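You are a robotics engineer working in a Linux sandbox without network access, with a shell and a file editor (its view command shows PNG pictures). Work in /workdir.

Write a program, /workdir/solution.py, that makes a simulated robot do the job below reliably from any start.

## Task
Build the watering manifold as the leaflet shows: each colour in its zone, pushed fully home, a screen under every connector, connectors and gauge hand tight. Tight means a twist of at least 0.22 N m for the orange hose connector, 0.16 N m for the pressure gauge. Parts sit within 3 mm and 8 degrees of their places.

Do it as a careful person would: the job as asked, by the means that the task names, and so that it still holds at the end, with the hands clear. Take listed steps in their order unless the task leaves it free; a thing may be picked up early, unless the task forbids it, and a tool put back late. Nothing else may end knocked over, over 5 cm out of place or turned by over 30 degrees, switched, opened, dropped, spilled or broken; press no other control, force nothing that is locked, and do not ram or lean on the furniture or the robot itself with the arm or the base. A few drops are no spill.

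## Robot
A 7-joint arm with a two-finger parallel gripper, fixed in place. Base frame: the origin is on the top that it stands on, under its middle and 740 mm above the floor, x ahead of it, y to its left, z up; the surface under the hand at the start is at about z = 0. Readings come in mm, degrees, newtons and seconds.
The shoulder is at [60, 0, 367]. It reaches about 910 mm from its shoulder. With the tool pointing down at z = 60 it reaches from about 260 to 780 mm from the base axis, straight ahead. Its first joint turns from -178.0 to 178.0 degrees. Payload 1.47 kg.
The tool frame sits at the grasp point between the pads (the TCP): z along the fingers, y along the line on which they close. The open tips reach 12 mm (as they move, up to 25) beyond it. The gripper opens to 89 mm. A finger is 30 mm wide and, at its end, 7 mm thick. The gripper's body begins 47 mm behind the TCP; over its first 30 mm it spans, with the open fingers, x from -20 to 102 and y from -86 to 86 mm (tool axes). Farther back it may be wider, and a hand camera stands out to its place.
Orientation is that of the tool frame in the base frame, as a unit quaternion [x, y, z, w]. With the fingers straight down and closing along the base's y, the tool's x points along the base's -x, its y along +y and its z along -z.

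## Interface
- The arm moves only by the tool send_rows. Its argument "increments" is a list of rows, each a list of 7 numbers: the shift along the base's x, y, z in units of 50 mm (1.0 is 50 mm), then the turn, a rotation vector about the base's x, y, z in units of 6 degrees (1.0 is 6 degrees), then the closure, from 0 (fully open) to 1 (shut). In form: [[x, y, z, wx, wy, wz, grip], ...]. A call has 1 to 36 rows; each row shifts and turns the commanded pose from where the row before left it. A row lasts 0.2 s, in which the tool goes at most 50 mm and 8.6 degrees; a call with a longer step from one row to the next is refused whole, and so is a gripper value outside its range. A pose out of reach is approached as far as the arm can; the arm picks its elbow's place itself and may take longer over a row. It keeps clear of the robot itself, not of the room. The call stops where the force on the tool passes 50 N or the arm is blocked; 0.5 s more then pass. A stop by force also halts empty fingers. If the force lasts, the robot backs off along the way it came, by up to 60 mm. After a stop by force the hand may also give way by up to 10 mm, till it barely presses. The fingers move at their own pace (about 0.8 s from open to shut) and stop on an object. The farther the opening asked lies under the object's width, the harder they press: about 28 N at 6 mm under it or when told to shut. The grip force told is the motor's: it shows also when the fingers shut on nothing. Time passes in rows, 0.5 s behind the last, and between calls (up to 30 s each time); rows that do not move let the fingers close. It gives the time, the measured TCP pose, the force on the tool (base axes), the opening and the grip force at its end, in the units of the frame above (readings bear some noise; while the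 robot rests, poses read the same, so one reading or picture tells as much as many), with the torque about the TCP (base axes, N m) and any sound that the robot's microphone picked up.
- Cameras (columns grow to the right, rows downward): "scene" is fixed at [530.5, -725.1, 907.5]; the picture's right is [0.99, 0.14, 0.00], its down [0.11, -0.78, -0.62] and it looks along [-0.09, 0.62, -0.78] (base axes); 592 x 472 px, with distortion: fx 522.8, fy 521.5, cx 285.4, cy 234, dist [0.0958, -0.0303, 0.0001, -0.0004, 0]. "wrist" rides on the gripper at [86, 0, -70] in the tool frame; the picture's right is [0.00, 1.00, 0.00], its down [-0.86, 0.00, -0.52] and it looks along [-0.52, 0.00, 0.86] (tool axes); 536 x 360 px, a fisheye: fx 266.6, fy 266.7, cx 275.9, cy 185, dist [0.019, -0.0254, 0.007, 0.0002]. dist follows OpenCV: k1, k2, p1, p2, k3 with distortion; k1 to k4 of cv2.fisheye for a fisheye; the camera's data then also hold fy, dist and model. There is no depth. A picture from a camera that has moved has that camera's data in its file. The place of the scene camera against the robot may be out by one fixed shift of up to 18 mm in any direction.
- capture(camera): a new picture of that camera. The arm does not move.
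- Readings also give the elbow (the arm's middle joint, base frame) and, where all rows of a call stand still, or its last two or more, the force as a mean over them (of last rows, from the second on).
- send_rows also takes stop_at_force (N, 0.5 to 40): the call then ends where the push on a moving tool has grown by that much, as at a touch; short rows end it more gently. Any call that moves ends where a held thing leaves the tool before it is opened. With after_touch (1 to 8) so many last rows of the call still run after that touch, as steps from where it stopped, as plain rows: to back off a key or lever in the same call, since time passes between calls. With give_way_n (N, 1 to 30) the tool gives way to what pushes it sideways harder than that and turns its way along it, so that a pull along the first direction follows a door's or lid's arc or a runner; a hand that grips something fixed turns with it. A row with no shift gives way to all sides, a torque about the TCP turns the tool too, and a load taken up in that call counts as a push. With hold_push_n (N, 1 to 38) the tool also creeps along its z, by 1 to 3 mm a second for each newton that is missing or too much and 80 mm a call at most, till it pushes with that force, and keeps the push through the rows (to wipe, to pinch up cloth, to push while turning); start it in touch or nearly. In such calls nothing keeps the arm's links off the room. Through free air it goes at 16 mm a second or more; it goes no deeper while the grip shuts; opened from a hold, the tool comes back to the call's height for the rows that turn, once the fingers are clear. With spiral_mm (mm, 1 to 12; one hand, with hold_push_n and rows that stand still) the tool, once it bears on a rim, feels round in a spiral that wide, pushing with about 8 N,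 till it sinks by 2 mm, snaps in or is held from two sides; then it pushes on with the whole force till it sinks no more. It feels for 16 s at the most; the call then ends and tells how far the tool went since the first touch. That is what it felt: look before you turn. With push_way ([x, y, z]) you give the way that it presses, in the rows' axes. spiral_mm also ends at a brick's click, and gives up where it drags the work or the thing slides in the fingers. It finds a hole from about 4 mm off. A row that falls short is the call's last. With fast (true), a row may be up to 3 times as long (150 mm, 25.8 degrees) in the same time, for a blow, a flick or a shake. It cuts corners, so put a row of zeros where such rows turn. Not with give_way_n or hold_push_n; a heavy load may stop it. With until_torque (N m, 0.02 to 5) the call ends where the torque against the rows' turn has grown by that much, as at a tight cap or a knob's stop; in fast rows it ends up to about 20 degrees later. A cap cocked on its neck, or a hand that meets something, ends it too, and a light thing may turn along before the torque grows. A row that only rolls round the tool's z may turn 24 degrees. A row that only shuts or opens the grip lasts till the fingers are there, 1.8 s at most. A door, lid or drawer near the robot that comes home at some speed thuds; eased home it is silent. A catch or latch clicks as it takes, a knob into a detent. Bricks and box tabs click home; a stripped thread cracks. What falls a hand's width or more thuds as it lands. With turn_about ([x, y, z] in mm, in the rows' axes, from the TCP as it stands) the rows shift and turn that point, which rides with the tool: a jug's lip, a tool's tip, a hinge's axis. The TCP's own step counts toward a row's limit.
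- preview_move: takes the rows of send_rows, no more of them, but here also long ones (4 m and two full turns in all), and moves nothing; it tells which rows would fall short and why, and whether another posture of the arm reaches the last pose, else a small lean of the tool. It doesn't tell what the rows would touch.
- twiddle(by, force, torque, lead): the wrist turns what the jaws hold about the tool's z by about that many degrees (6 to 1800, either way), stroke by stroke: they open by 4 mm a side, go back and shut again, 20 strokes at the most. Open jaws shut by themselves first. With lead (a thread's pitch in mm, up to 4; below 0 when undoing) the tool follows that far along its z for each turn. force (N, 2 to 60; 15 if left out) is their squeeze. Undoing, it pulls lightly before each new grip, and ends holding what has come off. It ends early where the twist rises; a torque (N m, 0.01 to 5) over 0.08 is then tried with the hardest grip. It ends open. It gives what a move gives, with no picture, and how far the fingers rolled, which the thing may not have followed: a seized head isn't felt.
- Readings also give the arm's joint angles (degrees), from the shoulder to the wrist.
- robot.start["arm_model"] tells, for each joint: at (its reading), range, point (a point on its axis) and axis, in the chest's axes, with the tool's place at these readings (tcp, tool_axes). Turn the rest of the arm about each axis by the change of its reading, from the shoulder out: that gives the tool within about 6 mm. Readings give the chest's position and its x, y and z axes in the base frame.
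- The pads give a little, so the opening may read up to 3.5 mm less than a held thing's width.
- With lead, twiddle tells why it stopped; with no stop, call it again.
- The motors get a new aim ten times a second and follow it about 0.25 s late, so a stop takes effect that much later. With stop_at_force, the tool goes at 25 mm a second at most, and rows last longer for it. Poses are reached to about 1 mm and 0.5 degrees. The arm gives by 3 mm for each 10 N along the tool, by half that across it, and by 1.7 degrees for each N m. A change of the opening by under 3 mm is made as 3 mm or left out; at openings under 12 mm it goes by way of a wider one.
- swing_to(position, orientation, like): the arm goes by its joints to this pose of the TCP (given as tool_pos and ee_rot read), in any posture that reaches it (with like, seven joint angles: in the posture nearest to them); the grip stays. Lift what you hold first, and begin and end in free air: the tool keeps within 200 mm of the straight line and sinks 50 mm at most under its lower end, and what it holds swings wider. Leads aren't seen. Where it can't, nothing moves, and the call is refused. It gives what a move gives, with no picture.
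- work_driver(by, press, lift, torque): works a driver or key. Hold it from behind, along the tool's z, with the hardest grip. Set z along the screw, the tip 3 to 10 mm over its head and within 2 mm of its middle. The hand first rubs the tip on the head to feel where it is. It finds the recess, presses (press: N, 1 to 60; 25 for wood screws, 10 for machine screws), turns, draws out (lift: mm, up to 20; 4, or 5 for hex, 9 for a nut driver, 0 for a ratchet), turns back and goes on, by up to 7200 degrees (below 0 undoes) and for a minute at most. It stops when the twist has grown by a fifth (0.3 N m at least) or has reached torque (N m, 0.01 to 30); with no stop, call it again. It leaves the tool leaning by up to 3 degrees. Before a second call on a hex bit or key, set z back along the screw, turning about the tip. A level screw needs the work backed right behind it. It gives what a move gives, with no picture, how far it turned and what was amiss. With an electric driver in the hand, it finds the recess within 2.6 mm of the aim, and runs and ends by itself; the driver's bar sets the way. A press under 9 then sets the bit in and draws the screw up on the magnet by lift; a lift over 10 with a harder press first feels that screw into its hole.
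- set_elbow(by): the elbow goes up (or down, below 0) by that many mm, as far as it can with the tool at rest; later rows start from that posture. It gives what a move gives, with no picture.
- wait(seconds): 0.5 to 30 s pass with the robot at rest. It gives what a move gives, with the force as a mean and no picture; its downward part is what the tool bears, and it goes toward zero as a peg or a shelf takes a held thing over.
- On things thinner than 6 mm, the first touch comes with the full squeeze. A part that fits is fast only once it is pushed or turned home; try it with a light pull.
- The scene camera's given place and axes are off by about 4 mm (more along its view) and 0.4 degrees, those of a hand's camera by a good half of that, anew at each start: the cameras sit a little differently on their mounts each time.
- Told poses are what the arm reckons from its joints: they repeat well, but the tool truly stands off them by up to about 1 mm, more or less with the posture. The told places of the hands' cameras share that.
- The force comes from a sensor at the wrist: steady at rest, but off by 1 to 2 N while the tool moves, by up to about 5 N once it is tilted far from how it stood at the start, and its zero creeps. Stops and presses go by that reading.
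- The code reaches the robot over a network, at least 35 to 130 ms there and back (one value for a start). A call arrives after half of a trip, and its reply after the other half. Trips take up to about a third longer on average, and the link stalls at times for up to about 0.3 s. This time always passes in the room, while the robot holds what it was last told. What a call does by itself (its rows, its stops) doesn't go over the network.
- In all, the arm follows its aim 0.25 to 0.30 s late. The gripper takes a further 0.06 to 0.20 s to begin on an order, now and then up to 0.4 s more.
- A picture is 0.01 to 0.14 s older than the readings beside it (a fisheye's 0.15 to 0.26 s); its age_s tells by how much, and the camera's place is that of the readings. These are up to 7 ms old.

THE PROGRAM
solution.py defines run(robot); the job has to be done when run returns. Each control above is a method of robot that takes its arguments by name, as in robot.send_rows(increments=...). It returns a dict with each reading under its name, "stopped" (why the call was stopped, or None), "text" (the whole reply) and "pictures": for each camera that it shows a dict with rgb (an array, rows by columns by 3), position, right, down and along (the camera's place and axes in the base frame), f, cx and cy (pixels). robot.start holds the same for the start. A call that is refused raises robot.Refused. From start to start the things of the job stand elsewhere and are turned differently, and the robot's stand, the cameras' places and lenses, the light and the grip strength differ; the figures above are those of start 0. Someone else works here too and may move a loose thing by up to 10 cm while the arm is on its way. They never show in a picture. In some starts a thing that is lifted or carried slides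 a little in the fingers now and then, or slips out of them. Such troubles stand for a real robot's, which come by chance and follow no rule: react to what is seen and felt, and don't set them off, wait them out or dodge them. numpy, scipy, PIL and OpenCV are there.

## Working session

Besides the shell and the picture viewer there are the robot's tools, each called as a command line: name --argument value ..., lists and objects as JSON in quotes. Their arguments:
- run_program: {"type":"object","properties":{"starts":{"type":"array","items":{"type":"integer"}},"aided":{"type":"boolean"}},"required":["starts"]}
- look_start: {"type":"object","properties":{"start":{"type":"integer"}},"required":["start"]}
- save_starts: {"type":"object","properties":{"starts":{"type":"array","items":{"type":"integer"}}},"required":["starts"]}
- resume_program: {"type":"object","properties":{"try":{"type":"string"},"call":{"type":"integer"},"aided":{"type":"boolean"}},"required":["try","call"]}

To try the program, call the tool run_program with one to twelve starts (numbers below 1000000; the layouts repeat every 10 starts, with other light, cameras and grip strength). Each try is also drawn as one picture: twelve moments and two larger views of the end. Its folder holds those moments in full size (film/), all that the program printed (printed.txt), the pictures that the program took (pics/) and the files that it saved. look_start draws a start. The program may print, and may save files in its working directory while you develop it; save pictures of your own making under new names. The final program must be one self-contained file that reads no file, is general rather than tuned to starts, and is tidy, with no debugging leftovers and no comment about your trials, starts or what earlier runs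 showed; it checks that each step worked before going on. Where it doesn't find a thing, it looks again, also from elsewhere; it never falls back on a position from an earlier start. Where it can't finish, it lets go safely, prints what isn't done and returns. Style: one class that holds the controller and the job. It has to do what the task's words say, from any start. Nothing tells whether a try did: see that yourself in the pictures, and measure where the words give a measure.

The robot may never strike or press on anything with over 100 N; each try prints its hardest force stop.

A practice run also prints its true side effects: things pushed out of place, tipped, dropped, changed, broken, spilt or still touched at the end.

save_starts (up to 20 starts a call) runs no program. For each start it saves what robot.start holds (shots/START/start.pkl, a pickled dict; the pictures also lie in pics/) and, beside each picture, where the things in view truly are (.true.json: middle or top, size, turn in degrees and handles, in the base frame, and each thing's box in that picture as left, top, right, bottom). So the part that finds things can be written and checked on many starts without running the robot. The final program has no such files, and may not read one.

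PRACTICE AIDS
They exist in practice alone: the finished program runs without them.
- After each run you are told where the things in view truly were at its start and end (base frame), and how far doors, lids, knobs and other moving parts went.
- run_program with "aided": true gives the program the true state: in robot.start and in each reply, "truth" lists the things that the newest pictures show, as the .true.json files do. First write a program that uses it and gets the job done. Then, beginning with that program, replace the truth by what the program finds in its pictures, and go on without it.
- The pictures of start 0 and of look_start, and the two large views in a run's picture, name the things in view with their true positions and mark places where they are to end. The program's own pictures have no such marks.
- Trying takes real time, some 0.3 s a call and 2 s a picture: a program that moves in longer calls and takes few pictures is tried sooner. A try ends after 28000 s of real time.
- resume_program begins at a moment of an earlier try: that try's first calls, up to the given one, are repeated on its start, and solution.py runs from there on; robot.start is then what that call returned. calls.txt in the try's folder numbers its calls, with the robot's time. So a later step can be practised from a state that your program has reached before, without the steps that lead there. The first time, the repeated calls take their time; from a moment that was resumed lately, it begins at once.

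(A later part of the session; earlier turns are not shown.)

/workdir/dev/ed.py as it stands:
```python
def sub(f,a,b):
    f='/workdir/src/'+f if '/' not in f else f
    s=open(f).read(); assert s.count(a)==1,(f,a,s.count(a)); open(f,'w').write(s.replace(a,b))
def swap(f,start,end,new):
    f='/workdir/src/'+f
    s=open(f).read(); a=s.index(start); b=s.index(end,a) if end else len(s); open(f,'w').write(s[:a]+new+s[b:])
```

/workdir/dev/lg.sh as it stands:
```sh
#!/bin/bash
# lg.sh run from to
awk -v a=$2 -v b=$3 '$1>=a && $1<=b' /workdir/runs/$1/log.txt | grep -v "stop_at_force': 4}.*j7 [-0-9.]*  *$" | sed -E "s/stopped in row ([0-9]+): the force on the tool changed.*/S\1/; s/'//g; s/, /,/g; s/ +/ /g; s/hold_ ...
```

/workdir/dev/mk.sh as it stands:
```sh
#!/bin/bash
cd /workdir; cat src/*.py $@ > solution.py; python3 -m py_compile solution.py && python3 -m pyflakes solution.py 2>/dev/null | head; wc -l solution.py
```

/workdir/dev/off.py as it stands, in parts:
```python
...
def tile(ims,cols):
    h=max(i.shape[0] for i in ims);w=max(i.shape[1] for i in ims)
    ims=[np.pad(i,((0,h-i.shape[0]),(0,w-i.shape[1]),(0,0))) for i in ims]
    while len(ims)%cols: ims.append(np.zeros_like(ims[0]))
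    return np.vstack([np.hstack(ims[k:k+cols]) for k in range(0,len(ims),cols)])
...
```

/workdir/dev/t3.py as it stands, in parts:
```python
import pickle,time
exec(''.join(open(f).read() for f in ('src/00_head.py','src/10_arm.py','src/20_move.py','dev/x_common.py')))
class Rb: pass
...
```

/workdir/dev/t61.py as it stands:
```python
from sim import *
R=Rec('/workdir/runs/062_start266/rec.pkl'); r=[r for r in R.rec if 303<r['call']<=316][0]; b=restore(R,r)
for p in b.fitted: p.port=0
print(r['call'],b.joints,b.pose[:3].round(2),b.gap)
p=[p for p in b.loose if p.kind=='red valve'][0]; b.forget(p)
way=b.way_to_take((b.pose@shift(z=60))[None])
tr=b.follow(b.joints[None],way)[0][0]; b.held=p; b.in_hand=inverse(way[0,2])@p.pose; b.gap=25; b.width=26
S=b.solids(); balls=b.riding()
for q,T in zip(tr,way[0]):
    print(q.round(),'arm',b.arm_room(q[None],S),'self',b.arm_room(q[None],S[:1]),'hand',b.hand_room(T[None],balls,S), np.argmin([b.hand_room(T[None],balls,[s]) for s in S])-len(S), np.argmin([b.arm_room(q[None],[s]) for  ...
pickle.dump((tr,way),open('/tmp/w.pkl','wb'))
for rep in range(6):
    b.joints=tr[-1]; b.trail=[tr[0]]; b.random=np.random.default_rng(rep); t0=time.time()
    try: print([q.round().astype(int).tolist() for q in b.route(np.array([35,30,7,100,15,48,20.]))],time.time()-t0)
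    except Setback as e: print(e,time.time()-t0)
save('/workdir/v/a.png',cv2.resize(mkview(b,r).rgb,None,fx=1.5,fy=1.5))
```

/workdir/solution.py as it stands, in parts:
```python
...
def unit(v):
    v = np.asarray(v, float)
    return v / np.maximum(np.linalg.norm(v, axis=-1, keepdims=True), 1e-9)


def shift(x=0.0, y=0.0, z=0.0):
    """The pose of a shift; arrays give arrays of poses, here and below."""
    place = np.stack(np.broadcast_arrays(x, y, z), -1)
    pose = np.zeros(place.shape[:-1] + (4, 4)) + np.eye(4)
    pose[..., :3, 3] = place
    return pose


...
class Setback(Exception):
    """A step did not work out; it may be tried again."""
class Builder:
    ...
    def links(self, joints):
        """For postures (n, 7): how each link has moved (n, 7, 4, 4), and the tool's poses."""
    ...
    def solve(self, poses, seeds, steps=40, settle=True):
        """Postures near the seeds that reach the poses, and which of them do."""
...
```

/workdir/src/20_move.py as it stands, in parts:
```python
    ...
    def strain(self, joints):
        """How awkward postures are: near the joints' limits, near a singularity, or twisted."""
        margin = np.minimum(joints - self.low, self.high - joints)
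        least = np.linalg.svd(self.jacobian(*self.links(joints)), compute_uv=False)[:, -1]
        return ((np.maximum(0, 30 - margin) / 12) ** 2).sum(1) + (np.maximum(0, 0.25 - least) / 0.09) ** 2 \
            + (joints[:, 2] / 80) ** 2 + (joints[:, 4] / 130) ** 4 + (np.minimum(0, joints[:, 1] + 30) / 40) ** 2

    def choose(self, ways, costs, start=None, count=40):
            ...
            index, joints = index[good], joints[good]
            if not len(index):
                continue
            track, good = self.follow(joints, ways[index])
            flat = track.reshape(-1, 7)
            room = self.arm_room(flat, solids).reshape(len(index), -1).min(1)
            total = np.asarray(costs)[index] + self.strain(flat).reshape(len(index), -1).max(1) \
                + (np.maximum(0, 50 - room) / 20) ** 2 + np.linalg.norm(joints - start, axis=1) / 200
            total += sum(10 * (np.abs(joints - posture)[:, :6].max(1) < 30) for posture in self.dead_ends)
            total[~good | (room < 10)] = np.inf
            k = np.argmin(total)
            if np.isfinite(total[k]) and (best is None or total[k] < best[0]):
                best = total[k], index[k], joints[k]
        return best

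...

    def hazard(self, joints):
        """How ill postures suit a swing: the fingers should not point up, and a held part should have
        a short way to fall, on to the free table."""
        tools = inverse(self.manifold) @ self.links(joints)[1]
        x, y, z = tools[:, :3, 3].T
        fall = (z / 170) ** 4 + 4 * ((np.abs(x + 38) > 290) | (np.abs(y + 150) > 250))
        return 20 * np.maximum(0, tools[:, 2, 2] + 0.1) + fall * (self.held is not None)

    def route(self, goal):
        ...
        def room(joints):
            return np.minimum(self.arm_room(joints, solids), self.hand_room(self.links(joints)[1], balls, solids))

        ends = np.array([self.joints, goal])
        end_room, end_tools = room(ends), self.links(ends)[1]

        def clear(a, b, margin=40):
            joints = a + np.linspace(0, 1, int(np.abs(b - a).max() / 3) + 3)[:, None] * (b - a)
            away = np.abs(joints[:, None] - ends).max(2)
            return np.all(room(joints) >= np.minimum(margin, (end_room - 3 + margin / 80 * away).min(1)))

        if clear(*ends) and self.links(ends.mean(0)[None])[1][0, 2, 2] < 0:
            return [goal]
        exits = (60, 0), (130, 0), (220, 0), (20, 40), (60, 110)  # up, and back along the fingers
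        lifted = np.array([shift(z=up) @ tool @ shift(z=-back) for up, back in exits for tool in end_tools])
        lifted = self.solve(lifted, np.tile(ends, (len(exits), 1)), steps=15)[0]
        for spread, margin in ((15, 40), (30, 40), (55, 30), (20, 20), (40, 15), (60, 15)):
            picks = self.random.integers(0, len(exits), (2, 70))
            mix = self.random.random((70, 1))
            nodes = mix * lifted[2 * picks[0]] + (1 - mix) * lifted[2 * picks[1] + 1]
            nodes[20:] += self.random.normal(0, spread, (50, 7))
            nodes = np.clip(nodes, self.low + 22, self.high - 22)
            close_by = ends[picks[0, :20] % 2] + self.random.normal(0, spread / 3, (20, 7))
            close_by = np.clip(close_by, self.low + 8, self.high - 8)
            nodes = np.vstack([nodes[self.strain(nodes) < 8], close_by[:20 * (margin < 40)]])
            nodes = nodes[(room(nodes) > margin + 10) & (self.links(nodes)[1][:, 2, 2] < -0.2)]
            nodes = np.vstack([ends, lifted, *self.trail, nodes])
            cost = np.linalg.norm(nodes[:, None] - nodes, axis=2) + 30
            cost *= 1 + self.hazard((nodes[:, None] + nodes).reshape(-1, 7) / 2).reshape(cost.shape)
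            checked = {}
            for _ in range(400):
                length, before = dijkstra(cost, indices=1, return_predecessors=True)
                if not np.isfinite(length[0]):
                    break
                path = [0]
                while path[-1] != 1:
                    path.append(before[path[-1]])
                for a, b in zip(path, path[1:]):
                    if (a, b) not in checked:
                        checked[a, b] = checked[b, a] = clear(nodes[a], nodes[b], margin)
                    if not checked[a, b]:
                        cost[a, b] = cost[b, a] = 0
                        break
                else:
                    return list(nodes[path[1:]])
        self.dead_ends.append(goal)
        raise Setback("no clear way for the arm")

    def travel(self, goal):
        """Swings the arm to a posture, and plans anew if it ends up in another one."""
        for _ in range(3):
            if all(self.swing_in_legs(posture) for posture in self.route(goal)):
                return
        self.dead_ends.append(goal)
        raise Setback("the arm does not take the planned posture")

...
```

```bash
cd /workdir/dev && export OMP_NUM_THREADS=1 OPENBLAS_NUM_THREADS=1 && cp ../solution.py ../v/solution_062.py && python3 - <<'E'
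from ed import *
swap('20_move.py','        exits = (60, 0)','    def travel(','''        exits = (60, 0), (130, 0), (220, 0), (20, 40), (60, 110)  # up, and back along the fingers
        lifted = np.array([shift(z=up) @ tool @ shift(z=-back) for up, back in exits for tool in end_tools])
        lifted = self.solve(lifted, np.tile(ends, (len(exits), 1)), steps=15)[0]
        for spread, margin in ((15, 40), (30, 40), (55, 30), (25, 20)):
            picks = self.random.integers(0, len(exits), (2, 70))
            mix = self.random.random((70, 1))
            nodes = mix * lifted[2 * picks[0]] + (1 - mix) * lifted[2 * picks[1] + 1]
            nodes[20:] += self.random.normal(0, spread, (50, 7))
            nodes = np.clip(nodes, self.low + 22, self.high - 22)
            nodes = nodes[(self.strain(nodes) < 8) & (room(nodes) > margin + 10) & (self.pitch(nodes) < -0.2)]
            way = self.shortest(np.vstack([ends, lifted, *self.trail, nodes]), lambda a, b: clear(a, b, margin))
            if way:
                return way
        nodes = self.grope(ends, lambda a, b: clear(a, b, 15))
        way = self.shortest(np.vstack([ends, *nodes]), lambda a, b: clear(a, b, 15))
        if not way:
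            self.dead_ends.append(goal)
            raise Setback("no clear way for the arm")
        return way

    def shortest(self, nodes, clear):
        """The best clear way from the first posture to the second, through any of the others; or None."""
        cost = np.linalg.norm(nodes[:, None] - nodes, axis=2) + 30
        cost *= 1 + self.hazard((nodes[:, None] + nodes).reshape(-1, 7) / 2).reshape(cost.shape)
        checked = {}
        for _ in range(400):
            length, before = dijkstra(cost, indices=1, return_predecessors=True)
            if not np.isfinite(length[0]):
                break
            path = [0]
            while path[-1] != 1:
                path.append(before[path[-1]])
            for a, b in zip(path, path[1:]):
                if (a, b) not in checked:
                    checked[a, b] = checked[b, a] = clear(nodes[a], nodes[b])
                if not checked[a, b]:
                    cost[a, b] = cost[b, a] = 0
                    break
            else:
                return list(nodes[path[1:]])
        return None

    def grope(self, ends, clear):
        """Postures that lead through a tight place: short steps branch out from both ends till they meet."""
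        trees = [[[end]] for end in ends]
        for _ in range(3000):
            trees.reverse()
            target = np.clip(self.random.normal(self.random.choice(ends), 45), self.low + 10, self.high - 10)
            branch = min(trees[0], key=lambda branch: np.linalg.norm(branch[-1] - target))
            node = branch[-1] + self.random.uniform(8, 30) * unit(target - branch[-1])
            if self.pitch(node[None]) < max(-0.2, self.pitch(ends).max()) and clear(branch[-1], node):
                trees[0].append(branch + [node])
                other = min(trees[1], key=lambda branch: np.linalg.norm(branch[-1] - node))
                if clear(node, other[-1]):
                    return branch[1:] + [node] + other[1:]
        return []

''')
sub('20_move.py','''        if clear(*ends) and self.links(ends.mean(0)[None])[1][0, 2, 2] < 0:''','''        if clear(*ends) and self.pitch(ends.mean(0)[None]) < 0:''')
sub('20_move.py','''    def hazard(self, joints):''','''    def pitch(self, joints):
        """How far the fingers point up in each posture, from -1 to 1."""
        return self.links(joints)[1][:, 2, 2]

    def hazard(self, joints):''')
sub('20_move.py','''            total += sum(10 *''','''            total += 2 * (np.abs(joints[:, 1]) < 3)  # upright, the first and the third joint cannot be told apart
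            total += sum(10 *''')
E
python3 t61.py | tail -6
```

```text
[[-46, 23, 66, 154, 156, -34, 105], [-24, 5, 67, 148, 142, -41, 110], [-16, 12, 28, 131, 92, -5, 92], [7, 22, 23, 123, 61, 15, 74], [35, 30, 7, 100, 15, 48, 20]] 20.045650959014893
[[-52, 5, 72, 155, 160, -44, 108], [-41, 36, 103, 140, 154, -36, 95], [15, 37, 22, 108, 86, 5, 75], [35, 30, 7, 100, 15, 48, 20]] 26.411851167678833
[[-25, 25, 36, 150, 152, -27, 122], [-34, 15, 59, 148, 154, -46, 158], [-46, 14, 54, 120, 141, -30, 91], [6, 29, 42, 132, 102, -2, 73], [30, 32, 21, 128, 55, 27, 43], [35, 30, 7, 100, 15, 48, 20]] 24.81571388244629
[[-31, 23, 52, 153, 153, -26, 122], [-50, 21, 84, 156, 125, -39, 115], [-25, 4, 41, 145, 139, -6, 89], [8, 29, 8, 114, 78, 29, 66], [35, 37, 3, 105, 36, 49, 30], [35, 30, 7, 100, 15, 48, 20]] 19.544139623641968
[[-28, 31, 50, 144, 155, -36, 122], [-28, 21, 48, 136, 151, -37, 126], [8, 35, 11, 106, 45, 5, 39], [22, 50, 14, 94, 27, 23, 31], [35, 30, 7, 100, 15, 48, 20]] 11.749140739440918
[[-13, 21, 50, 155, 147, -36, 130], [-20, 0, 35, 146, 114, -5, 90], [5, 24, 34, 127, 64, 13, 72], [35, 30, 7, 100, 15, 48, 20]] 17.700793981552124
```

```bash
cd /workdir/dev && export OMP_NUM_THREADS=1 OPENBLAS_NUM_THREADS=1; (timeout 500 python3 t55.py 3 gap 40 > /tmp/a.txt 2>&1) & timeout 500 python3 t41.py; wait; cat /tmp/a.txt; cd ..; rm -rf runs/02[0-9]_* runs/03[0-9]_*/rec.pkl; du -sh runs; dev/mk.sh dev/x_log.py
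```

```text
138 fail 0 t 1.26
legs,len,over,off,meanz: mean [  2.67  54.17  36.96   0.01 159.77] 
 p90 [  4.    86.    84.35   0.   197.14] max [  5.   110.   152.43   0.21 260.58] direct 0.021739130434782608 off direct 0.0
9 start288 green valve [-139.   93.] r 523 True 8s take(lean 19 b90 w33) put(tilt 89 drop 0 take(lean 17 b75 w38)
25 start211 connector [40. 76.] r 633 True 13s take(lean 0 b0 w16) put(tilt 0 drop 0  take(lean 0 b0 w34)
28 start277 connector [182.  95.] r 228 True 22s take(lean 14 b14 w16) put(tilt 0 drop 0  take(lean 0 b0 w34)
38 start16 connector [-81. 103.] r 541 True 11s take(lean 0 b0 w16) put(tilt 0 drop 0  take(lean 0 b0 w34)
bad 0 of 40
548M	runs
1757 solution.py
```

run_program --starts '[400,411,422,433,444,455,466,477,488,499,406,419]'

```text
start 400: the program ran to its end; ended at 2210 s after 1279 calls; force stops 1, the hardest at 50 N; side effects: none; picture: runs/063_start400/film.png
truly, at the start (base frame, mm): filter screen middle [271.0, -112.0, 9.0], turned -98.0 degrees; filter screen middle [426.0, 260.0, 9.0], turned -134.0 degrees; filter screen middle [524.0, -161.0, 8.0], turned -78.0 degrees; white riser middle [481.0, 110.0, 13.0], turned 27.0 degrees; red shut-off valve middle [469.0, -308.0, 16.0], turned 68.0 degrees; orange hose connector middle [349.0, 134.0, 20.0], turned 77.0 degrees; grey riser middle [439.0, -69.0, 13.0], turned 34.0 degrees; blue shut-off valve middle [698.0, -292.0, 16.0], turned 153.0 degrees; orange hose connector middle [491.0, 249.0, 20.0], turned 44.0 degrees; purple riser middle [648.0, -52.0, 13.0], turned 22.0 degrees; green shut-off valve middle [725.0, -144.0, 19.0], turned -105.0 degrees; orange hose connector middle [874.0, -121.0, 20.0], turned 150.0 degrees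; pressure gauge middle [617.0, -225.0, 22.0], turned -131.0 degrees; yellow stem plug middle [356.0, 222.0, 7.0], turned 135.0 degrees; white stem plug middle [353.0, 282.0, 7.0], turned 135.0 degrees; blue stem plug middle [349.0, 342.0, 7.0], turned 135.0 degrees
truly, at the end (base frame, mm): white riser middle [465.0, 12.0, 84.0], turned -73.0 degrees; red shut-off valve middle [460.0, 7.0, 129.0], turned -46.0 degrees; orange hose connector middle [465.0, 12.0, 172.0], turned -57.0 degrees; grey riser middle [521.0, -45.0, 91.0], turned -124.0 degrees; blue shut-off valve middle [516.0, -49.0, 143.0], turned -46.0 degrees; orange hose connector middle [521.0, -44.0, 186.0], turned -62.0 degrees; purple riser middle [578.0, -101.0, 98.0], turned -160.0 degrees; green shut-off valve middle [573.0, -106.0, 157.0], turned -45.0 degrees; orange hose connector middle [578.0, -101.0, 200.0], turned 106.0 degrees; pressure gauge middle [634.0, -158.0, 83.0], turned -119.0 degrees; plywood screen holder middle [464.0, -157.0, 13.0], turned -45.0 degrees; manifold leaflet middle [711.0, 89.0, 133.0], turned -45.0 degrees
215 Setback: the white riser has not gone home
409 Setback: the purple riser has not gone home
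548 Setback: the blue valve has slid in the fingers
631 Setback: the fingers shut to 39 mm on the green valve, not to 34 mm
1279 The manifold is built.
calls 1279 clock 2209.8 cpu 214

start 411: the program ran to its end; ended at 2124 s after 1272 calls; force stops 0; side effects: none; picture: runs/063_start411/film.png
truly, at the start (base frame, mm): filter screen middle [387.0, 176.0, 9.0], turned -10.0 degrees; filter screen middle [298.0, 70.0, 9.0], turned 89.0 degrees; filter screen middle [448.0, 141.0, 9.0], turned 110.0 degrees; white riser middle [556.0, 33.0, 13.0], turned 35.0 degrees; red shut-off valve middle [648.0, -52.0, 16.0], turned 133.0 degrees; orange hose connector middle [296.0, -174.0, 20.0], turned -7.0 degrees; grey riser middle [395.0, 86.0, 13.0], turned 110.0 degrees; blue shut-off valve middle [726.0, -116.0, 16.0], turned -19.0 degrees; orange hose connector middle [226.0, -105.0, 20.0], turned -82.0 degrees; purple riser middle [340.0, -14.0, 13.0], turned 14.0 degrees; green shut-off valve middle [707.0, -273.0, 16.0], turned -47.0 degrees; orange hose connector middle [388.0, -226.0, 20.0], turned 88.0 degrees; pressure gauge middle [489.0, -349.0, 22.0], turned 63.0 degrees; yellow stem plug middle [356.0, 222.0, 7.0], turned 135.0 degrees; white stem plug middle [353.0, 282.0, 7.0], turned 135.0 degrees; manifold leaflet middle [711.0, 89.0, 133.0], turned -45.0 degrees
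truly, at the end (base frame, mm): white riser middle [465.0, 12.0, 84.0], turned -68.0 degrees; red shut-off valve middle [460.0, 7.0, 129.0], turned -45.0 degrees; orange hose connector middle [521.0, -45.0, 186.0], turned -87.0 degrees; grey riser middle [521.0, -45.0, 91.0], turned -112.0 degrees; blue shut-off valve middle [516.0, -49.0, 143.0], turned -46.0 degrees; orange hose connector middle [578.0, -101.0, 200.0], turned 12.0 degrees; purple riser middle [578.0, -101.0, 98.0], turned -99.0 degrees; green shut-off valve middle [573.0, -106.0, 157.0], turned -45.0 degrees; orange hose connector middle [465.0, 12.0, 172.0], turned -130.0 degrees; pressure gauge middle [634.0, -158.0, 83.0], turned 157.0 degrees; plywood screen holder middle [465.0, -158.0, 13.0], turned -45.0 degrees; manifold leaflet middle [711.0, 89.0, 133.0], turned -45.0 degrees
223 Setback: the white riser has not gone home
365 Setback: the grey riser has not gone home
1015 Setback: the connector has taken a twist of only 0.26 N m
1194 Setback: the connector has taken a twist of only 0.24 N m
1272 The manifold is built.
calls 1272 clock 2123.8 cpu 185

start 422: the program ran to its end; ended at 2105 s after 1210 calls; force stops 0; side effects: none; picture: runs/063_start422/film.png
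truly, at the start (base frame, mm): filter screen middle [570.0, 243.0, 7.0], turned 10.0 degrees; filter screen middle [363.0, 126.0, 7.0], turned -149.0 degrees; filter screen middle [407.0, -24.0, 7.0], turned -169.0 degrees; white riser middle [711.0, 258.0, 11.0], turned -162.0 degrees; red shut-off valve middle [218.0, 172.0, 14.0], turned 81.0 degrees; orange hose connector middle [460.0, -5.0, 18.0], turned -70.0 degrees; grey riser middle [587.0, 323.0, 11.0], turned -55.0 degrees; blue shut-off valve middle [346.0, -20.0, 14.0], turned 1.0 degrees; orange hose connector middle [675.0, 72.0, 18.0], turned 149.0 degrees; purple riser middle [618.0, -6.0, 11.0], turned 94.0 degrees; green shut-off valve middle [294.0, 366.0, 14.0], turned 180.0 degrees; orange hose connector middle [459.0, 296.0, 18.0], turned 144.0 degrees; pressure gauge middle [317.0, 270.0, 20.0], turned 60.0 degrees; plywood screen holder middle [460.0, 183.0, 11.0], turned 180.0 degrees; manifold leaflet middle [460.0, -166.0, 131.0], turned -180.0 degrees
truly, at the end (base frame, mm): white riser middle [580.0, 63.0, 82.0], turned 115.0 degrees; red shut-off valve middle [580.0, 70.0, 127.0], turned 179.0 degrees; orange hose connector middle [420.0, 63.0, 198.0], turned -165.0 degrees; grey riser middle [500.0, 63.0, 89.0], turned 110.0 degrees; blue shut-off valve middle [501.0, 70.0, 141.0], turned 180.0 degrees; orange hose connector middle [581.0, 63.0, 170.0], turned -9.0 degrees; purple riser middle [420.0, 63.0, 96.0], turned 65.0 degrees; green shut-off valve middle [420.0, 70.0, 155.0], turned 180.0 degrees; orange hose connector middle [501.0, 64.0, 184.0], turned -173.0 degrees; pressure gauge middle [340.0, 63.0, 81.0], turned 159.0 degrees; plywood screen holder middle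 [460.0, 183.0, 11.0], turned 180.0 degrees; manifold leaflet middle [460.0, -166.0, 131.0], turned -180.0 degrees
263 Setback: the grey riser has not gone home
405 Setback: the purple riser has not gone home
1067 Setback: the connector has been moved
1210 The manifold is built.
calls 1210 clock 2104.8 cpu 193

start 433: the program ran to its end; ended at 2400 s after 1408 calls; force stops 0; side effects: none; picture: runs/063_start433/film.png
truly, at the start (base frame, mm): filter screen middle [720.0, -163.0, 9.0], turned 123.0 degrees; filter screen middle [461.0, -271.0, 9.0], turned -120.0 degrees; filter screen middle [560.0, -176.0, 9.0], turned -140.0 degrees; white riser middle [269.0, -139.0, 13.0], turned -108.0 degrees; red shut-off valve middle [817.0, -177.0, 16.0], turned -123.0 degrees; orange hose connector middle [299.0, 62.0, 20.0], turned 124.0 degrees; grey riser middle [538.0, 37.0, 13.0], turned 34.0 degrees; blue shut-off valve middle [380.0, -205.0, 16.0], turned -104.0 degrees; orange hose connector middle [220.0, -8.0, 20.0], turned 178.0 degrees; purple riser middle [417.0, 149.0, 13.0], turned -104.0 degrees; green shut-off valve middle [566.0, -369.0, 16.0], turned 96.0 degrees; orange hose connector middle [737.0, -245.0, 20.0], turned 126.0 degrees; pressure gauge middle [677.0, -103.0, 22.0], turned 43.0 degrees; yellow tube middle [281.0, 146.0, 5.0]; yellow stem plug middle [356.0, 222.0, 7.0], turned 135.0 degrees; white tube middle [263.0, 192.0, 4.0]
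truly, at the end (base frame, mm): white riser middle [465.0, 12.0, 84.0], turned -75.0 degrees; red shut-off valve middle [460.0, 7.0, 129.0], turned -44.0 degrees; orange hose connector middle [466.0, 13.0, 172.0], turned 52.0 degrees; grey riser middle [521.0, -45.0, 91.0], turned -94.0 degrees; blue shut-off valve middle [516.0, -49.0, 143.0], turned -45.0 degrees; orange hose connector middle [521.0, -44.0, 186.0], turned 53.0 degrees; purple riser middle [578.0, -101.0, 98.0], turned -110.0 degrees; green shut-off valve middle [573.0, -106.0, 157.0], turned -44.0 degrees; orange hose connector middle [578.0, -101.0, 200.0], turned -34.0 degrees; pressure gauge middle [634.0, -158.0, 83.0], turned 172.0 degrees; plywood screen holder middle [465.0, -158.0, 13.0], turned -45.0 degrees; manifold leaflet middle [689.0, 99.0, 133.0], turned -46.0 degrees
215 Setback: the white riser has not gone home
288 Setback: the fingers met something on their way to the grey riser
369 Setback: the grey riser has not gone home
403 Setback: the grey riser has slid in the fingers
547 Setback: the purple riser has not gone home
634 Setback: the fingers shut to 37 mm on the red valve, not to 34 mm
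1408 The manifold is built.
calls 1408 clock 2399.5 cpu 222

start 444: the program ran to its end; ended at 2241 s after 1267 calls; force stops 0; side effects: none; picture: runs/063_start444/film.png
truly, at the start (base frame, mm): filter screen middle [40.0, -429.0, 9.0], turned 151.0 degrees; filter screen middle [322.0, -190.0, 9.0], turned -19.0 degrees; filter screen middle [320.0, -256.0, 9.0], turned -162.0 degrees; white riser middle [100.0, -345.0, 13.0], turned 85.0 degrees; red shut-off valve middle [38.0, -700.0, 16.0], turned 171.0 degrees; orange hose connector middle [374.0, -455.0, 20.0], turned 136.0 degrees; grey riser middle [374.0, -335.0, 13.0], turned -35.0 degrees; blue shut-off valve middle [45.0, -513.0, 16.0], turned 52.0 degrees; orange hose connector middle [80.0, -280.0, 20.0], turned 82.0 degrees; purple riser middle [149.0, -219.0, 13.0], turned 158.0 degrees; green shut-off valve middle [197.0, -705.0, 16.0], turned 6.0 degrees; orange hose connector middle [86.0, -607.0, 20.0], turned 38.0 degrees; pressure gauge middle [271.0, -712.0, 22.0], turned -93.0 degrees; plywood screen holder middle [167.0, -490.0, 13.0], turned -90.0 degrees
truly, at the end (base frame, mm): white riser middle [287.0, -370.0, 84.0], turned -142.0 degrees; red shut-off valve middle [281.0, -370.0, 129.0], turned -92.0 degrees; orange hose connector middle [287.0, -530.0, 200.0], turned -109.0 degrees; grey riser middle [287.0, -450.0, 91.0], turned 161.0 degrees; blue shut-off valve middle [281.0, -450.0, 143.0], turned -91.0 degrees; orange hose connector middle [288.0, -450.0, 186.0], turned 16.0 degrees; purple riser middle [287.0, -530.0, 98.0], turned -173.0 degrees; green shut-off valve middle [281.0, -530.0, 157.0], turned -90.0 degrees; orange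 hose connector middle [288.0, -371.0, 172.0], turned 10.0 degrees; pressure gauge middle [287.0, -610.0, 83.0], turned 58.0 degrees; plywood screen holder middle [167.0, -490.0, 13.0], turned -90.0 degrees; manifold leaflet middle [516.0, -490.0, 133.0], turned -90.0 degrees
288 Setback: the grey riser has not gone home
441 Setback: the purple riser has not gone home
806 Setback: the fingers met something on their way to the connector
1267 The manifold is built.
calls 1267 clock 2240.6 cpu 195

start 455: the program ran to its end; ended at 1979 s after 1160 calls; force stops 1, the hardest at 50 N; side effects: none; picture: runs/063_start455/film.png
truly, at the start (base frame, mm): filter screen middle [420.0, 328.0, 7.0], turned 71.0 degrees; filter screen middle [794.0, -49.0, 7.0], turned 132.0 degrees; filter screen middle [785.0, 204.0, 7.0], turned 14.0 degrees; white riser middle [755.0, 52.0, 11.0], turned -154.0 degrees; red shut-off valve middle [506.0, -10.0, 17.0], turned 115.0 degrees; orange hose connector middle [718.0, 164.0, 18.0], turned -27.0 degrees; grey riser middle [644.0, 361.0, 11.0], turned 28.0 degrees; blue shut-off valve middle [413.0, -24.0, 14.0], turned 168.0 degrees; orange hose connector middle [687.0, 277.0, 18.0], turned 130.0 degrees; purple riser middle [523.0, 284.0, 11.0], turned -124.0 degrees; green shut-off valve middle [251.0, -21.0, 14.0], turned -60.0 degrees; orange hose connector middle [336.0, 139.0, 18.0], turned -102.0 degrees; pressure gauge middle [339.0, 332.0, 20.0], turned 106.0 degrees; plywood screen holder middle [510.0, 183.0, 11.0], turned 180.0 degrees; manifold leaflet middle [529.0, -169.0, 131.0], turned 180.0 degrees
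truly, at the end (base frame, mm): white riser middle [630.0, 63.0, 82.0], turned 107.0 degrees; red shut-off valve middle [630.0, 70.0, 127.0], turned -178.0 degrees; orange hose connector middle [550.0, 63.0, 184.0], turned -104.0 degrees; grey riser middle [550.0, 63.0, 89.0], turned 85.0 degrees; blue shut-off valve middle [550.0, 70.0, 141.0], turned 180.0 degrees; orange hose connector middle [470.0, 64.0, 198.0], turned -28.0 degrees; purple riser middle [470.0, 63.0, 96.0], turned 87.0 degrees; green shut-off valve middle [470.0, 70.0, 155.0], turned 180.0 degrees; orange hose connector middle [630.0, 63.0, 170.0], turned -16.0 degrees; pressure gauge middle [390.0, 63.0, 81.0], turned -52.0 degrees; plywood screen holder middle [510.0, 183.0, 11.0], turned 180.0 degrees; manifold leaflet middle [529.0, -169.0, 131.0], turned 180.0 degrees
58 Setback: the gauge slipped out of the fingers
357 Setback: the purple riser has not gone home
1160 The manifold is built.
calls 1160 clock 1979.2 cpu 177

start 466: the program ran to its end; ended at 1054 s after 480 calls; force stops 0; side effects: none; picture: runs/063_start466/film.png
truly, at the start (base frame, mm): filter screen middle [774.0, 96.0, 7.0], turned -157.0 degrees; filter screen middle [515.0, 378.0, 7.0], turned 61.0 degrees; filter screen middle [246.0, 334.0, 7.0], turned -55.0 degrees; white riser middle [409.0, 333.0, 11.0], turned -133.0 degrees; red shut-off valve middle [173.0, -63.0, 15.0], turned -176.0 degrees; orange hose connector middle [685.0, 149.0, 18.0], turned 75.0 degrees; grey riser middle [705.0, 225.0, 11.0], turned 91.0 degrees; blue shut-off valve middle [240.0, 156.0, 14.0], turned 16.0 degrees; orange hose connector middle [718.0, 16.0, 18.0], turned 7.0 degrees; purple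 riser middle [633.0, 335.0, 11.0], turned 54.0 degrees; green shut-off valve middle [252.0, 49.0, 14.0], turned -8.0 degrees; orange hose connector middle [320.0, 358.0, 18.0], turned 117.0 degrees; pressure gauge middle [403.0, 39.0, 20.0], turned 114.0 degrees; plywood screen holder middle [460.0, 233.0, 11.0], turned 180.0 degrees
truly, at the end (base frame, mm): filter screen middle [774.0, 96.0, 7.0], turned -157.0 degrees; filter screen middle [515.0, 378.0, 7.0], turned 61.0 degrees; filter screen middle [246.0, 334.0, 7.0], turned -55.0 degrees; white riser middle [580.0, 113.0, 82.0], turned 30.0 degrees; red shut-off valve middle [175.0, -113.0, 19.0], turned 21.0 degrees; orange hose connector middle [685.0, 149.0, 18.0], turned 75.0 degrees; grey riser middle [500.0, 113.0, 89.0], turned 87.0 degrees; blue shut-off valve middle [240.0, 156.0, 14.0], turned 16.0 degrees; orange hose connector middle [718.0, 16.0, 18.0], turned 7.0 degrees; purple riser middle [420.0, 113.0, 96.0], turned 85.0 degrees; green shut-off valve middle [252.0, 49.0, 14.0], turned -8.0 degrees; orange hose connector middle [320.0, 358.0, 18.0], turned 117.0 degrees; pressure gauge middle [340.0, 113.0, 81.0], turned -136.0 degrees; manifold leaflet middle [464.0, -112.0, 131.0], turned 179.0 degrees
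151 Setback: the fingers shut to 0 mm on the white riser, not to 27 mm
350 Setback: the fingers shut to 0 mm on the red valve, not to 74 mm
373 Setback: the fingers shut to 0 mm on the red valve, not to 26 mm
374 Setback: stopped in row 3: the held thing left the tool; the commanded pose is now the measured one
383 Setback: there is no way to take the red valve
403 Setback: the fingers shut to 0 mm on the red valve, not to 26 mm
431 Setback: the fingers shut to 0 mm on the red valve, not to 34 mm
442 Setback: there is no way to take the red valve
451 Setback: there is no way to take the red valve
477 Setback: no clear way for the arm
477 Setback: no clear way for the arm
477 Setback: no clear way for the arm
477 Setback: no clear way for the arm
477 Giving up: it has gone wrong too often
477 Setback: no clear way for the arm
477 Setback: no clear way for the arm
477 Setback: no clear way for the arm
477 Setback: no clear way for the arm
480 Not done: red valve at port 1, blue valve at port 2, green valve at port 3, screen at port 1, screen at port 2, screen at port 3, connector at port 1, connector at port 2, connector at port 3
calls 480 clock 1054.3 cpu 902

start 477: the program ran to its end; ended at 2089 s after 1176 calls; force stops 0; side effects: none; picture: runs/063_start477/film.png
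truly, at the start (base frame, mm): filter screen middle [572.0, 171.0, 7.0], turned 152.0 degrees; filter screen middle [379.0, 220.0, 15.0], turned 58.0 degrees; filter screen middle [675.0, 303.0, 7.0], turned -123.0 degrees; white riser middle [630.0, 409.0, 11.0], turned 156.0 degrees; red shut-off valve middle [442.0, 37.0, 17.0], turned 88.0 degrees; orange hose connector middle [674.0, 51.0, 18.0], turned -53.0 degrees; grey riser middle [614.0, 225.0, 11.0], turned 100.0 degrees; blue shut-off valve middle [209.0, 183.0, 14.0], turned -108.0 degrees; orange hose connector middle [520.0, 309.0, 18.0], turned -6.0 degrees; purple riser middle [373.0, 349.0, 11.0], turned 43.0 degrees; green shut-off valve middle [294.0, 18.0, 14.0], turned -131.0 degrees; orange hose connector middle [203.0, 103.0, 18.0], turned -90.0 degrees; pressure gauge middle [309.0, 196.0, 20.0], turned -62.0 degrees; plywood screen holder middle [410.0, 233.0, 11.0], turned 180.0 degrees
truly, at the end (base frame, mm): white riser middle [530.0, 113.0, 82.0], turned 92.0 degrees; red shut-off valve middle [530.0, 120.0, 127.0], turned 179.0 degrees; orange hose connector middle [530.0, 113.0, 170.0], turned 152.0 degrees; grey riser middle [450.0, 113.0, 89.0], turned 95.0 degrees; blue shut-off valve middle [450.0, 120.0, 141.0], turned 180.0 degrees; orange hose connector middle [450.0, 113.0, 184.0], turned 117.0 degrees; purple riser middle [370.0, 113.0, 96.0], turned 69.0 degrees; green shut-off valve middle [370.0, 120.0, 155.0], turned 179.0 degrees; orange hose connector middle [370.0, 114.0, 198.0], turned -70.0 degrees; pressure gauge middle [290.0, 113.0, 81.0], turned 155.0 degrees; plywood screen holder middle [410.0, 233.0, 11.0], turned -180.0 degrees; manifold leaflet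 middle [410.0, -116.0, 131.0], turned -180.0 degrees
207 Setback: the white riser has not gone home
398 Setback: the red valve has been moved
682 Setback: the fingers met something on their way to the connector
960 Setback: the connector has taken a twist of only 0.26 N m
1176 The manifold is built.
calls 1176 clock 2088.4 cpu 227

start 488: the program ran to its end; ended at 2031 s after 1152 calls; force stops 0; side effects: none; picture: runs/063_start488/film.png
truly, at the start (base frame, mm): filter screen middle [347.0, -229.0, 9.0], turned -79.0 degrees; filter screen middle [119.0, -170.0, 9.0], turned 38.0 degrees; filter screen middle [431.0, 146.0, 9.0], turned 177.0 degrees; white riser middle [545.0, 34.0, 13.0], turned 171.0 degrees; red shut-off valve middle [195.0, -302.0, 16.0], turned -149.0 degrees; orange hose connector middle [361.0, 142.0, 20.0], turned 144.0 degrees; grey riser middle [437.0, -143.0, 13.0], turned 113.0 degrees; blue shut-off valve middle [214.0, 12.0, 16.0], turned -39.0 degrees; orange hose connector middle [691.0, -65.0, 20.0], turned 76.0 degrees; purple riser middle [491.0, 106.0, 13.0], turned -69.0 degrees; green shut-off valve middle [252.0, -405.0, 16.0], turned -135.0 degrees; orange hose connector middle [278.0, 60.0, 20.0], turned 160.0 degrees; pressure gauge middle [403.0, 38.0, 22.0], turned 53.0 degrees; yellow stem plug middle [495.0, 219.0, 7.0], turned 45.0 degrees; white stem plug middle [527.0, 251.0, 7.0], turned 45.0 degrees; blue stem plug middle [559.0, 283.0, 7.0], turned 45.0 degrees
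truly, at the end (base frame, mm): white riser middle [436.0, -40.0, 84.0], turned 61.0 degrees; red shut-off valve middle [432.0, -36.0, 129.0], turned -135.0 degrees; orange hose connector middle [380.0, -97.0, 186.0], turned 32.0 degrees; grey riser middle [380.0, -97.0, 91.0], turned -115.0 degrees; blue shut-off valve middle [375.0, -92.0, 143.0], turned -135.0 degrees; orange hose connector middle [436.0, -40.0, 172.0], turned -102.0 degrees; purple riser middle [323.0, -154.0, 98.0], turned -143.0 degrees; green shut-off valve middle [319.0, -149.0, 157.0], turned -134.0 degrees; orange hose connector middle [324.0, -155.0, 200.0], turned 101.0 degrees; pressure gauge middle [267.0, -210.0, 83.0], turned 178.0 degrees; plywood screen holder middle [267.0, -40.0, 13.0], turned -135.0 degrees; manifold leaflet middle [513.0, -287.0, 133.0], turned -135.0 degrees
309 Setback: the purple riser has not gone home
448 Setback: the arm cannot get there
774 Setback: the connector has taken a twist of only 0.25 N m
1152 The manifold is built.
calls 1152 clock 2031.2 cpu 191

start 499: the program ran to its end; ended at 2165 s after 1250 calls; force stops 0; side effects: none; picture: runs/063_start499/film.png
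truly, at the start (base frame, mm): filter screen middle [262.0, 226.0, 7.0], turned -34.0 degrees; filter screen middle [359.0, 255.0, 7.0], turned 115.0 degrees; filter screen middle [503.0, -23.0, 7.0], turned -158.0 degrees; white riser middle [524.0, 309.0, 11.0], turned 7.0 degrees; red shut-off valve middle [189.0, -28.0, 14.0], turned -51.0 degrees; orange hose connector middle [740.0, 140.0, 18.0], turned -96.0 degrees; grey riser middle [785.0, -104.0, 11.0], turned 70.0 degrees; blue shut-off valve middle [423.0, -16.0, 18.0], turned -132.0 degrees; orange hose connector middle [719.0, 65.0, 18.0], turned 134.0 degrees; purple riser middle [587.0, 130.0, 11.0], turned 90.0 degrees; green shut-off valve middle [367.0, 367.0, 14.0], turned -17.0 degrees; orange hose connector middle [457.0, 258.0, 18.0], turned -98.0 degrees; pressure gauge middle [657.0, 224.0, 20.0], turned 68.0 degrees; manifold leaflet middle [460.0, -166.0, 131.0], turned -180.0 degrees
truly, at the end (base frame, mm): white riser middle [580.0, 63.0, 82.0], turned 108.0 degrees; red shut-off valve middle [580.0, 70.0, 127.0], turned 179.0 degrees; orange hose connector middle [500.0, 63.0, 184.0], turned 99.0 degrees; grey riser middle [500.0, 63.0, 89.0], turned 52.0 degrees; blue shut-off valve middle [500.0, 70.0, 141.0], turned -180.0 degrees; orange hose connector middle [580.0, 63.0, 170.0], turned -145.0 degrees; purple riser middle [420.0, 63.0, 96.0], turned 88.0 degrees; green shut-off valve middle [420.0, 70.0, 155.0], turned 180.0 degrees; orange hose connector middle [420.0, 63.0, 198.0], turned 71.0 degrees; pressure gauge middle [340.0, 63.0, 81.0], turned 43.0 degrees; plywood screen holder middle [460.0, 183.0, 11.0], turned 180.0 degrees; manifold leaflet middle [460.0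, -166.0, 131.0], turned -180.0 degrees
215 Setback: the white riser has not gone home
356 Setback: the grey riser has not gone home
869 Setback: the connector has taken a twist of only 0.26 N m
1250 The manifold is built.
calls 1250 clock 2165.3 cpu 186

start 406: the program ran to its end; ended at 1941 s after 1096 calls; force stops 0; side effects: none; picture: runs/063_start406/film.png
truly, at the start (base frame, mm): filter screen middle [774.0, 96.0, 7.0], turned -157.0 degrees; filter screen middle [515.0, 378.0, 7.0], turned 61.0 degrees; filter screen middle [246.0, 334.0, 7.0], turned -55.0 degrees; white riser middle [409.0, 333.0, 11.0], turned -133.0 degrees; red shut-off valve middle [173.0, -63.0, 15.0], turned -176.0 degrees; orange hose connector middle [685.0, 149.0, 18.0], turned 75.0 degrees; grey riser middle [705.0, 225.0, 11.0], turned 91.0 degrees; blue shut-off valve middle [240.0, 156.0, 14.0], turned 16.0 degrees; orange hose connector middle [718.0, 16.0, 18.0], turned 7.0 degrees; purple riser middle [633.0, 335.0, 11.0], turned 54.0 degrees; green shut-off valve middle [252.0, 49.0, 14.0], turned -8.0 degrees; orange hose connector middle [320.0, 358.0, 18.0], turned 117.0 degrees; pressure gauge middle [403.0, 39.0, 20.0], turned 114.0 degrees; plywood screen holder middle [460.0, 233.0, 11.0], turned 180.0 degrees
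truly, at the end (base frame, mm): white riser middle [580.0, 113.0, 82.0], turned 101.0 degrees; red shut-off valve middle [581.0, 120.0, 127.0], turned 179.0 degrees; orange hose connector middle [581.0, 113.0, 170.0], turned -123.0 degrees; grey riser middle [500.0, 113.0, 89.0], turned 93.0 degrees; blue shut-off valve middle [500.0, 120.0, 141.0], turned 180.0 degrees; orange hose connector middle [500.0, 113.0, 184.0], turned -145.0 degrees; purple riser middle [420.0, 113.0, 96.0], turned 87.0 degrees; green shut-off valve middle [420.0, 120.0, 155.0], turned -180.0 degrees; orange hose connector middle [420.0, 113.0, 198.0], turned -121.0 degrees; pressure gauge middle [340.0, 113.0, 81.0], turned 150.0 degrees; plywood screen holder middle [460.0, 233.0, 11.0], turned 180.0 degrees; manifold leaflet middle [460.0, -112.0, 131.0], turned 179.0 degrees
329 Setback: the fingers shut to 0 mm on the red valve, not to 26 mm
800 Setback: the connector has been moved
1096 The manifold is built.
calls 1096 clock 1940.4 cpu 216

start 419: the program ran to its end; ended at 2371 s after 1379 calls; force stops 1, the hardest at 50 N; side effects: none; picture: runs/063_start419/film.png
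truly, at the start (base frame, mm): filter screen middle [262.0, 226.0, 7.0], turned -34.0 degrees; filter screen middle [359.0, 255.0, 7.0], turned 115.0 degrees; filter screen middle [503.0, -23.0, 7.0], turned -158.0 degrees; white riser middle [524.0, 309.0, 11.0], turned 7.0 degrees; red shut-off valve middle [189.0, -28.0, 14.0], turned -51.0 degrees; orange hose connector middle [740.0, 140.0, 18.0], turned -96.0 degrees; grey riser middle [785.0, -104.0, 11.0], turned 70.0 degrees; blue shut-off valve middle [423.0, -16.0, 18.0], turned -132.0 degrees; orange hose connector middle [719.0, 65.0, 18.0], turned 134.0 degrees; purple riser middle [587.0, 130.0, 11.0], turned 90.0 degrees; green shut-off valve middle [367.0, 367.0, 14.0], turned -17.0 degrees; orange hose connector middle [457.0, 258.0, 18.0], turned -98.0 degrees; pressure gauge middle [657.0, 224.0, 20.0], turned 68.0 degrees; manifold leaflet middle [460.0, -166.0, 131.0], turned -180.0 degrees; plywood screen holder middle [460.0, 183.0, 11.0], turned 180.0 degrees
truly, at the end (base frame, mm): white riser middle [580.0, 63.0, 82.0], turned 110.0 degrees; red shut-off valve middle [580.0, 70.0, 127.0], turned -179.0 degrees; orange hose connector middle [500.0, 63.0, 184.0], turned 98.0 degrees; grey riser middle [500.0, 63.0, 89.0], turned 48.0 degrees; blue shut-off valve middle [500.0, 70.0, 141.0], turned 180.0 degrees; orange hose connector middle [581.0, 63.0, 170.0], turned -31.0 degrees; purple riser middle [420.0, 63.0, 96.0], turned -105.0 degrees; green shut-off valve middle [420.0, 70.0, 155.0], turned 180.0 degrees; orange hose connector middle [420.0, 63.0, 198.0], turned 74.0 degrees; pressure gauge middle [340.0, 63.0, 81.0], turned 145.0 degrees; plywood screen holder middle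 [460.0, 183.0, 11.0], turned 180.0 degrees; manifold leaflet middle [460.0, -166.0, 131.0], turned -180.0 degrees
211 Setback: the white riser has not gone home
354 Setback: the grey riser has not gone home
454 Setback: the purple riser slipped out of the fingers
518 Setback: the red valve slipped out of the fingers
542 Setback: the fingers shut to 0 mm on the red valve, not to 39 mm
759 Setback: the fingers shut to 0 mm on the screen, not to 25 mm
1150 Setback: the connector has taken a twist of only 0.25 N m
1379 The manifold is built.
calls 1379 clock 2370.7 cpu 243
```

```bash
cd /workdir; dev/mk.sh; grep -H -E "DEVIATES|LEANT|thud|crack" runs/063_*/log.txt | cut -c1-250; dev/lg.sh 063_start466 325 480 180 | head -120; echo; dev/lg.sh 063_start406 305 375 180; cp runs/063_start466/rec.pkl v/rec466.pkl; cp runs/063_start406/rec.pkl v/rec406.pkl; cp runs/062_start266/rec.pkl v/rec266.pkl; ls -la v/rec*
```

```text
1671 solution.py
runs/063_start406/log.txt: 836 1487.8      DEVIATES [  7.4   0.2   6.9 122.6   1.   56.8  61.1] [28.3, 0.3, -14.1, 122.5, 1.2, 57.0, 60.6]
runs/063_start411/log.txt: 931 1546.2        DEVIATES [ -9.7   0.4   4.3 120.9   0.1  58.8 -90.6] [18.9, 0.6, -24.4, 120.7, 0.2, 59.0, -90.5]
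runs/063_start455/log.txt:  58  105.3        . swin {} [349.8, 306.8, 153.1] F [0.3, -0.2, -0.2] T [0.03, 0.05, 0.0] gap 10.8 j7 -16.5 thud the held thing left the tool; the commanded pose is now the measured o
 325 575.0 feel 
 327 575.9 {sf: 3} [420.1,112.1,165.1] F [-0.2,0.2,1.3] T [-0.03,0.01,0.0] gap 0.0 j7 136.8 S12
 327 578.9 -> 0.84
 328 579.9 -> 0.84
 328 579.9 fit red valve 0
 328 579.9 bring red valve 0
 328 579.9 examine red valve
 338 595.7 -> red valve M[288.9 177.8 15.8] tilt 89
 338 595.7 plan_grasp red valve 
 338 595.7 -> None
 338 595.7 plan_grasp red valve 
 338 595.7 -> None
 338 595.7 plan_pinch red valve
 338 595.7 grasp red valve 
 350 644.3 !! Setback: the fingers shut to 0 mm on the red valve,not to 74 mm
 351 645.5 fit red valve 0
 351 645.5 bring red valve 0
 351 645.5 examine red valve
 361 657.1 -> red valve M[286.8 207.9 15.7] tilt 90
 361 657.1 plan_grasp red valve 
 361 657.1 -> None
 361 657.1 plan_grasp red valve 
 361 657.1 -> None
 361 657.1 plan_pinch red valve
 361 657.1 grasp red valve 
 373 697.1 !! Setback: the fingers shut to 0 mm on the red valve,not to 26 mm
 374 697.1 {} [194.5,-32.2,69.9] F [0.3,-0.1,0.1] T [0.03,0.03,-0.05] gap 0.0 j7 137.7 stopped in row 3: the held thing left the tool; the commanded pose is 
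 374 698.1 !! Setback: stopped in row 3: the held thing left the tool; the commanded pose is now the measured one
 374 698.1 fit red valve 0
 374 698.1 bring red valve 0
 374 698.1 examine red valve
 383 710.7 -> red valve M[284.7 217.2 15.8] tilt 91
 383 710.7 plan_grasp red valve 
 383 710.7 -> None
 383 710.7 plan_grasp red valve 
 383 710.7 -> None
 383 710.7 plan_pinch red valve
 383 710.7 !! Setback: there is no way to take the red valve
 383 710.7 fit red valve 0
 383 710.7 bring red valve 0
 383 710.7 examine red valve
 393 738.1 -> red valve M[284.8 216. 15.9] tilt 88
 393 738.1 plan_grasp red valve 
 393 738.1 -> None
 393 738.1 plan_grasp red valve 
 393 738.1 -> None
 393 738.1 plan_pinch red valve
 393 738.1 grasp red valve 
 403 773.2 !! Setback: the fingers shut to 0 mm on the red valve,not to 26 mm
 404 774.6 fit red valve 0
 404 774.6 bring red valve 0
 404 774.6 examine red valve
 418 820.6 -> red valve M[284.7 215.1 15.7] tilt 90
 418 820.6 plan_grasp red valve 
 418 820.6 -> None
 418 820.6 plan_grasp red valve 
 418 820.6 -> None
 418 820.6 plan_pinch red valve
 418 820.6 grasp red valve 
 431 861.6 !! Setback: the fingers shut to 0 mm on the red valve,not to 34 mm
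 432 863.0 fit red valve 0
 432 863.0 bring red valve 0
 432 863.0 examine red valve
 442 878.9 -> red valve M[285.6 233.5 16.4] tilt 90
 442 878.9 plan_grasp red valve 
 442 878.9 -> None
 442 878.9 plan_grasp red valve 
 442 878.9 -> None
 442 878.9 plan_pinch red valve
 442 878.9 !! Setback: there is no way to take the red valve
 442 878.9 fit red valve 0
 442 878.9 bring red valve 0
 442 878.9 examine red valve
 451 912.3 -> red valve M[284.5 233.9 15.9] tilt 91
 451 912.3 plan_grasp red valve 
 451 912.3 -> None
 451 912.3 plan_grasp red valve 
 451 912.3 -> None
 451 912.3 plan_pinch red valve
 451 912.3 !! Setback: there is no way to take the red valve
 451 912.3 fit red valve 0
 451 912.3 bring red valve 0
 451 912.3 examine red valve
 464 954.1 -> red valve M[283.2 233.3 24.5] tilt 91
 464 954.1 plan_grasp red valve 
 464 954.1 -> None
 464 954.1 plan_grasp red valve 
 464 954.1 -> None
 464 954.1 plan_pinch red valve
 464 954.1 grasp red valve 
 477 1016.2 -> gap 34.0
 477 1016.2 set_down
 477 1016.2 carry 
 477 1016.2 !! Setback: no clear way for the arm
 477 1016.2 set_down
 477 1016.2 carry 
 477 1016.2 !! Setback: no clear way for the arm
 477 1016.2 set_down
 477 1016.2 carry 
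 477 1016.2 !! Setback: no clear way for the arm
 477 1016.2 set_down
 477 1016.2 carry 
 477 1016.2 !! Setback: no clear way for the arm
 477 1016.2 !! Giving up: it has gone wrong too often
 477 1016.2 set_down
 477 1016.2 carry 
 477 1016.2 !! Setback: no clear way for the arm
 477 1016.2 set_down
 477 1016.2 carry 
 477 1016.2 !! Setback: no clear way for the arm
 477 1016.2 set_down
 477 1016.2 carry 
 477 1016.2 !! Setback: no clear way for the arm
 477 1016.2 set_down
 477 1016.2 carry 
 477 1016.2 !! Setback: no clear way for the arm
 478 1016.2 {sf: 3} [190.0,-142.3,30.6] F [1.0,0.9,0.5] T [-0.08,0.08,-0.04] gap 34.0 j7 -71.9 S17
 480 1051.9 {sf: 8} [188.4,-141.8,75.2] F [0.3,0.8,0.1] T [-0.13,0.04,-0.02] gap 44.4 j7 -71.2 
 480 1054.3 !! Not done: red valve at port 1,blue valve at port 2,green valve at port 3,screen at port 1,screen at port 2,screen at port 3,connector at port 1,connector at port 2,c

 316 567.8 -> red valve M[287.5 177.3 15.7] tilt 90
 316 567.8 plan_grasp red valve 
 316 567.8 -> None
 316 567.8 plan_grasp red valve 
 316 567.8 -> None
 316 567.8 plan_pinch red valve
 316 567.8 grasp red valve 
 329 612.0 !! Setback: the fingers shut to 0 mm on the red valve,not to 26 mm
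 330 613.2 fit red valve 0
 330 613.2 bring red valve 0
 330 613.2 examine red valve
 340 628.1 -> red valve M[288.5 178.4 16. ] tilt 90
 340 628.1 plan_grasp red valve 
 340 628.1 -> None
 340 628.1 plan_grasp red valve 
 340 628.1 -> None
 340 628.1 plan_pinch red valve
 340 628.1 grasp red valve 
 352 670.4 -> gap 25.3
 352 670.4 set_down
 352 670.4 carry 
 356 676.6 {sf: 3} [220.3,452.0,65.7] F [-0.6,-1.5,-0.7] T [0.16,-0.1,0.2] gap 25.3 j7 150.2 
 357 678.6 {sf: 2} [220.2,451.4,51.6] F [-0.9,-1.5,0.3] T [0.13,-0.14,0.19] gap 25.3 j7 151.4 S17
 357 682.6 let_go 
 359 685.4 examine red valve
 372 702.4 -> red valve M[ 200.9 -335. 17.5] tilt 91
 372 702.4 plan_grasp red valve 
 372 702.4 -> lean 25 b75 s29 w38+16 room 2.7 q [ 60. 44. 19. 97. -35. 64. -79.]
 372 702.4 grasp red valve 
-rw-r--r-- 1 agent agent 6643386 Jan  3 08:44 v/rec266.pkl
-rw-r--r-- 1 agent agent 7337710 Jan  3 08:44 v/rec406.pkl
-rw-r--r-- 1 agent agent 4579196 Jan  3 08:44 v/rec466.pkl
```

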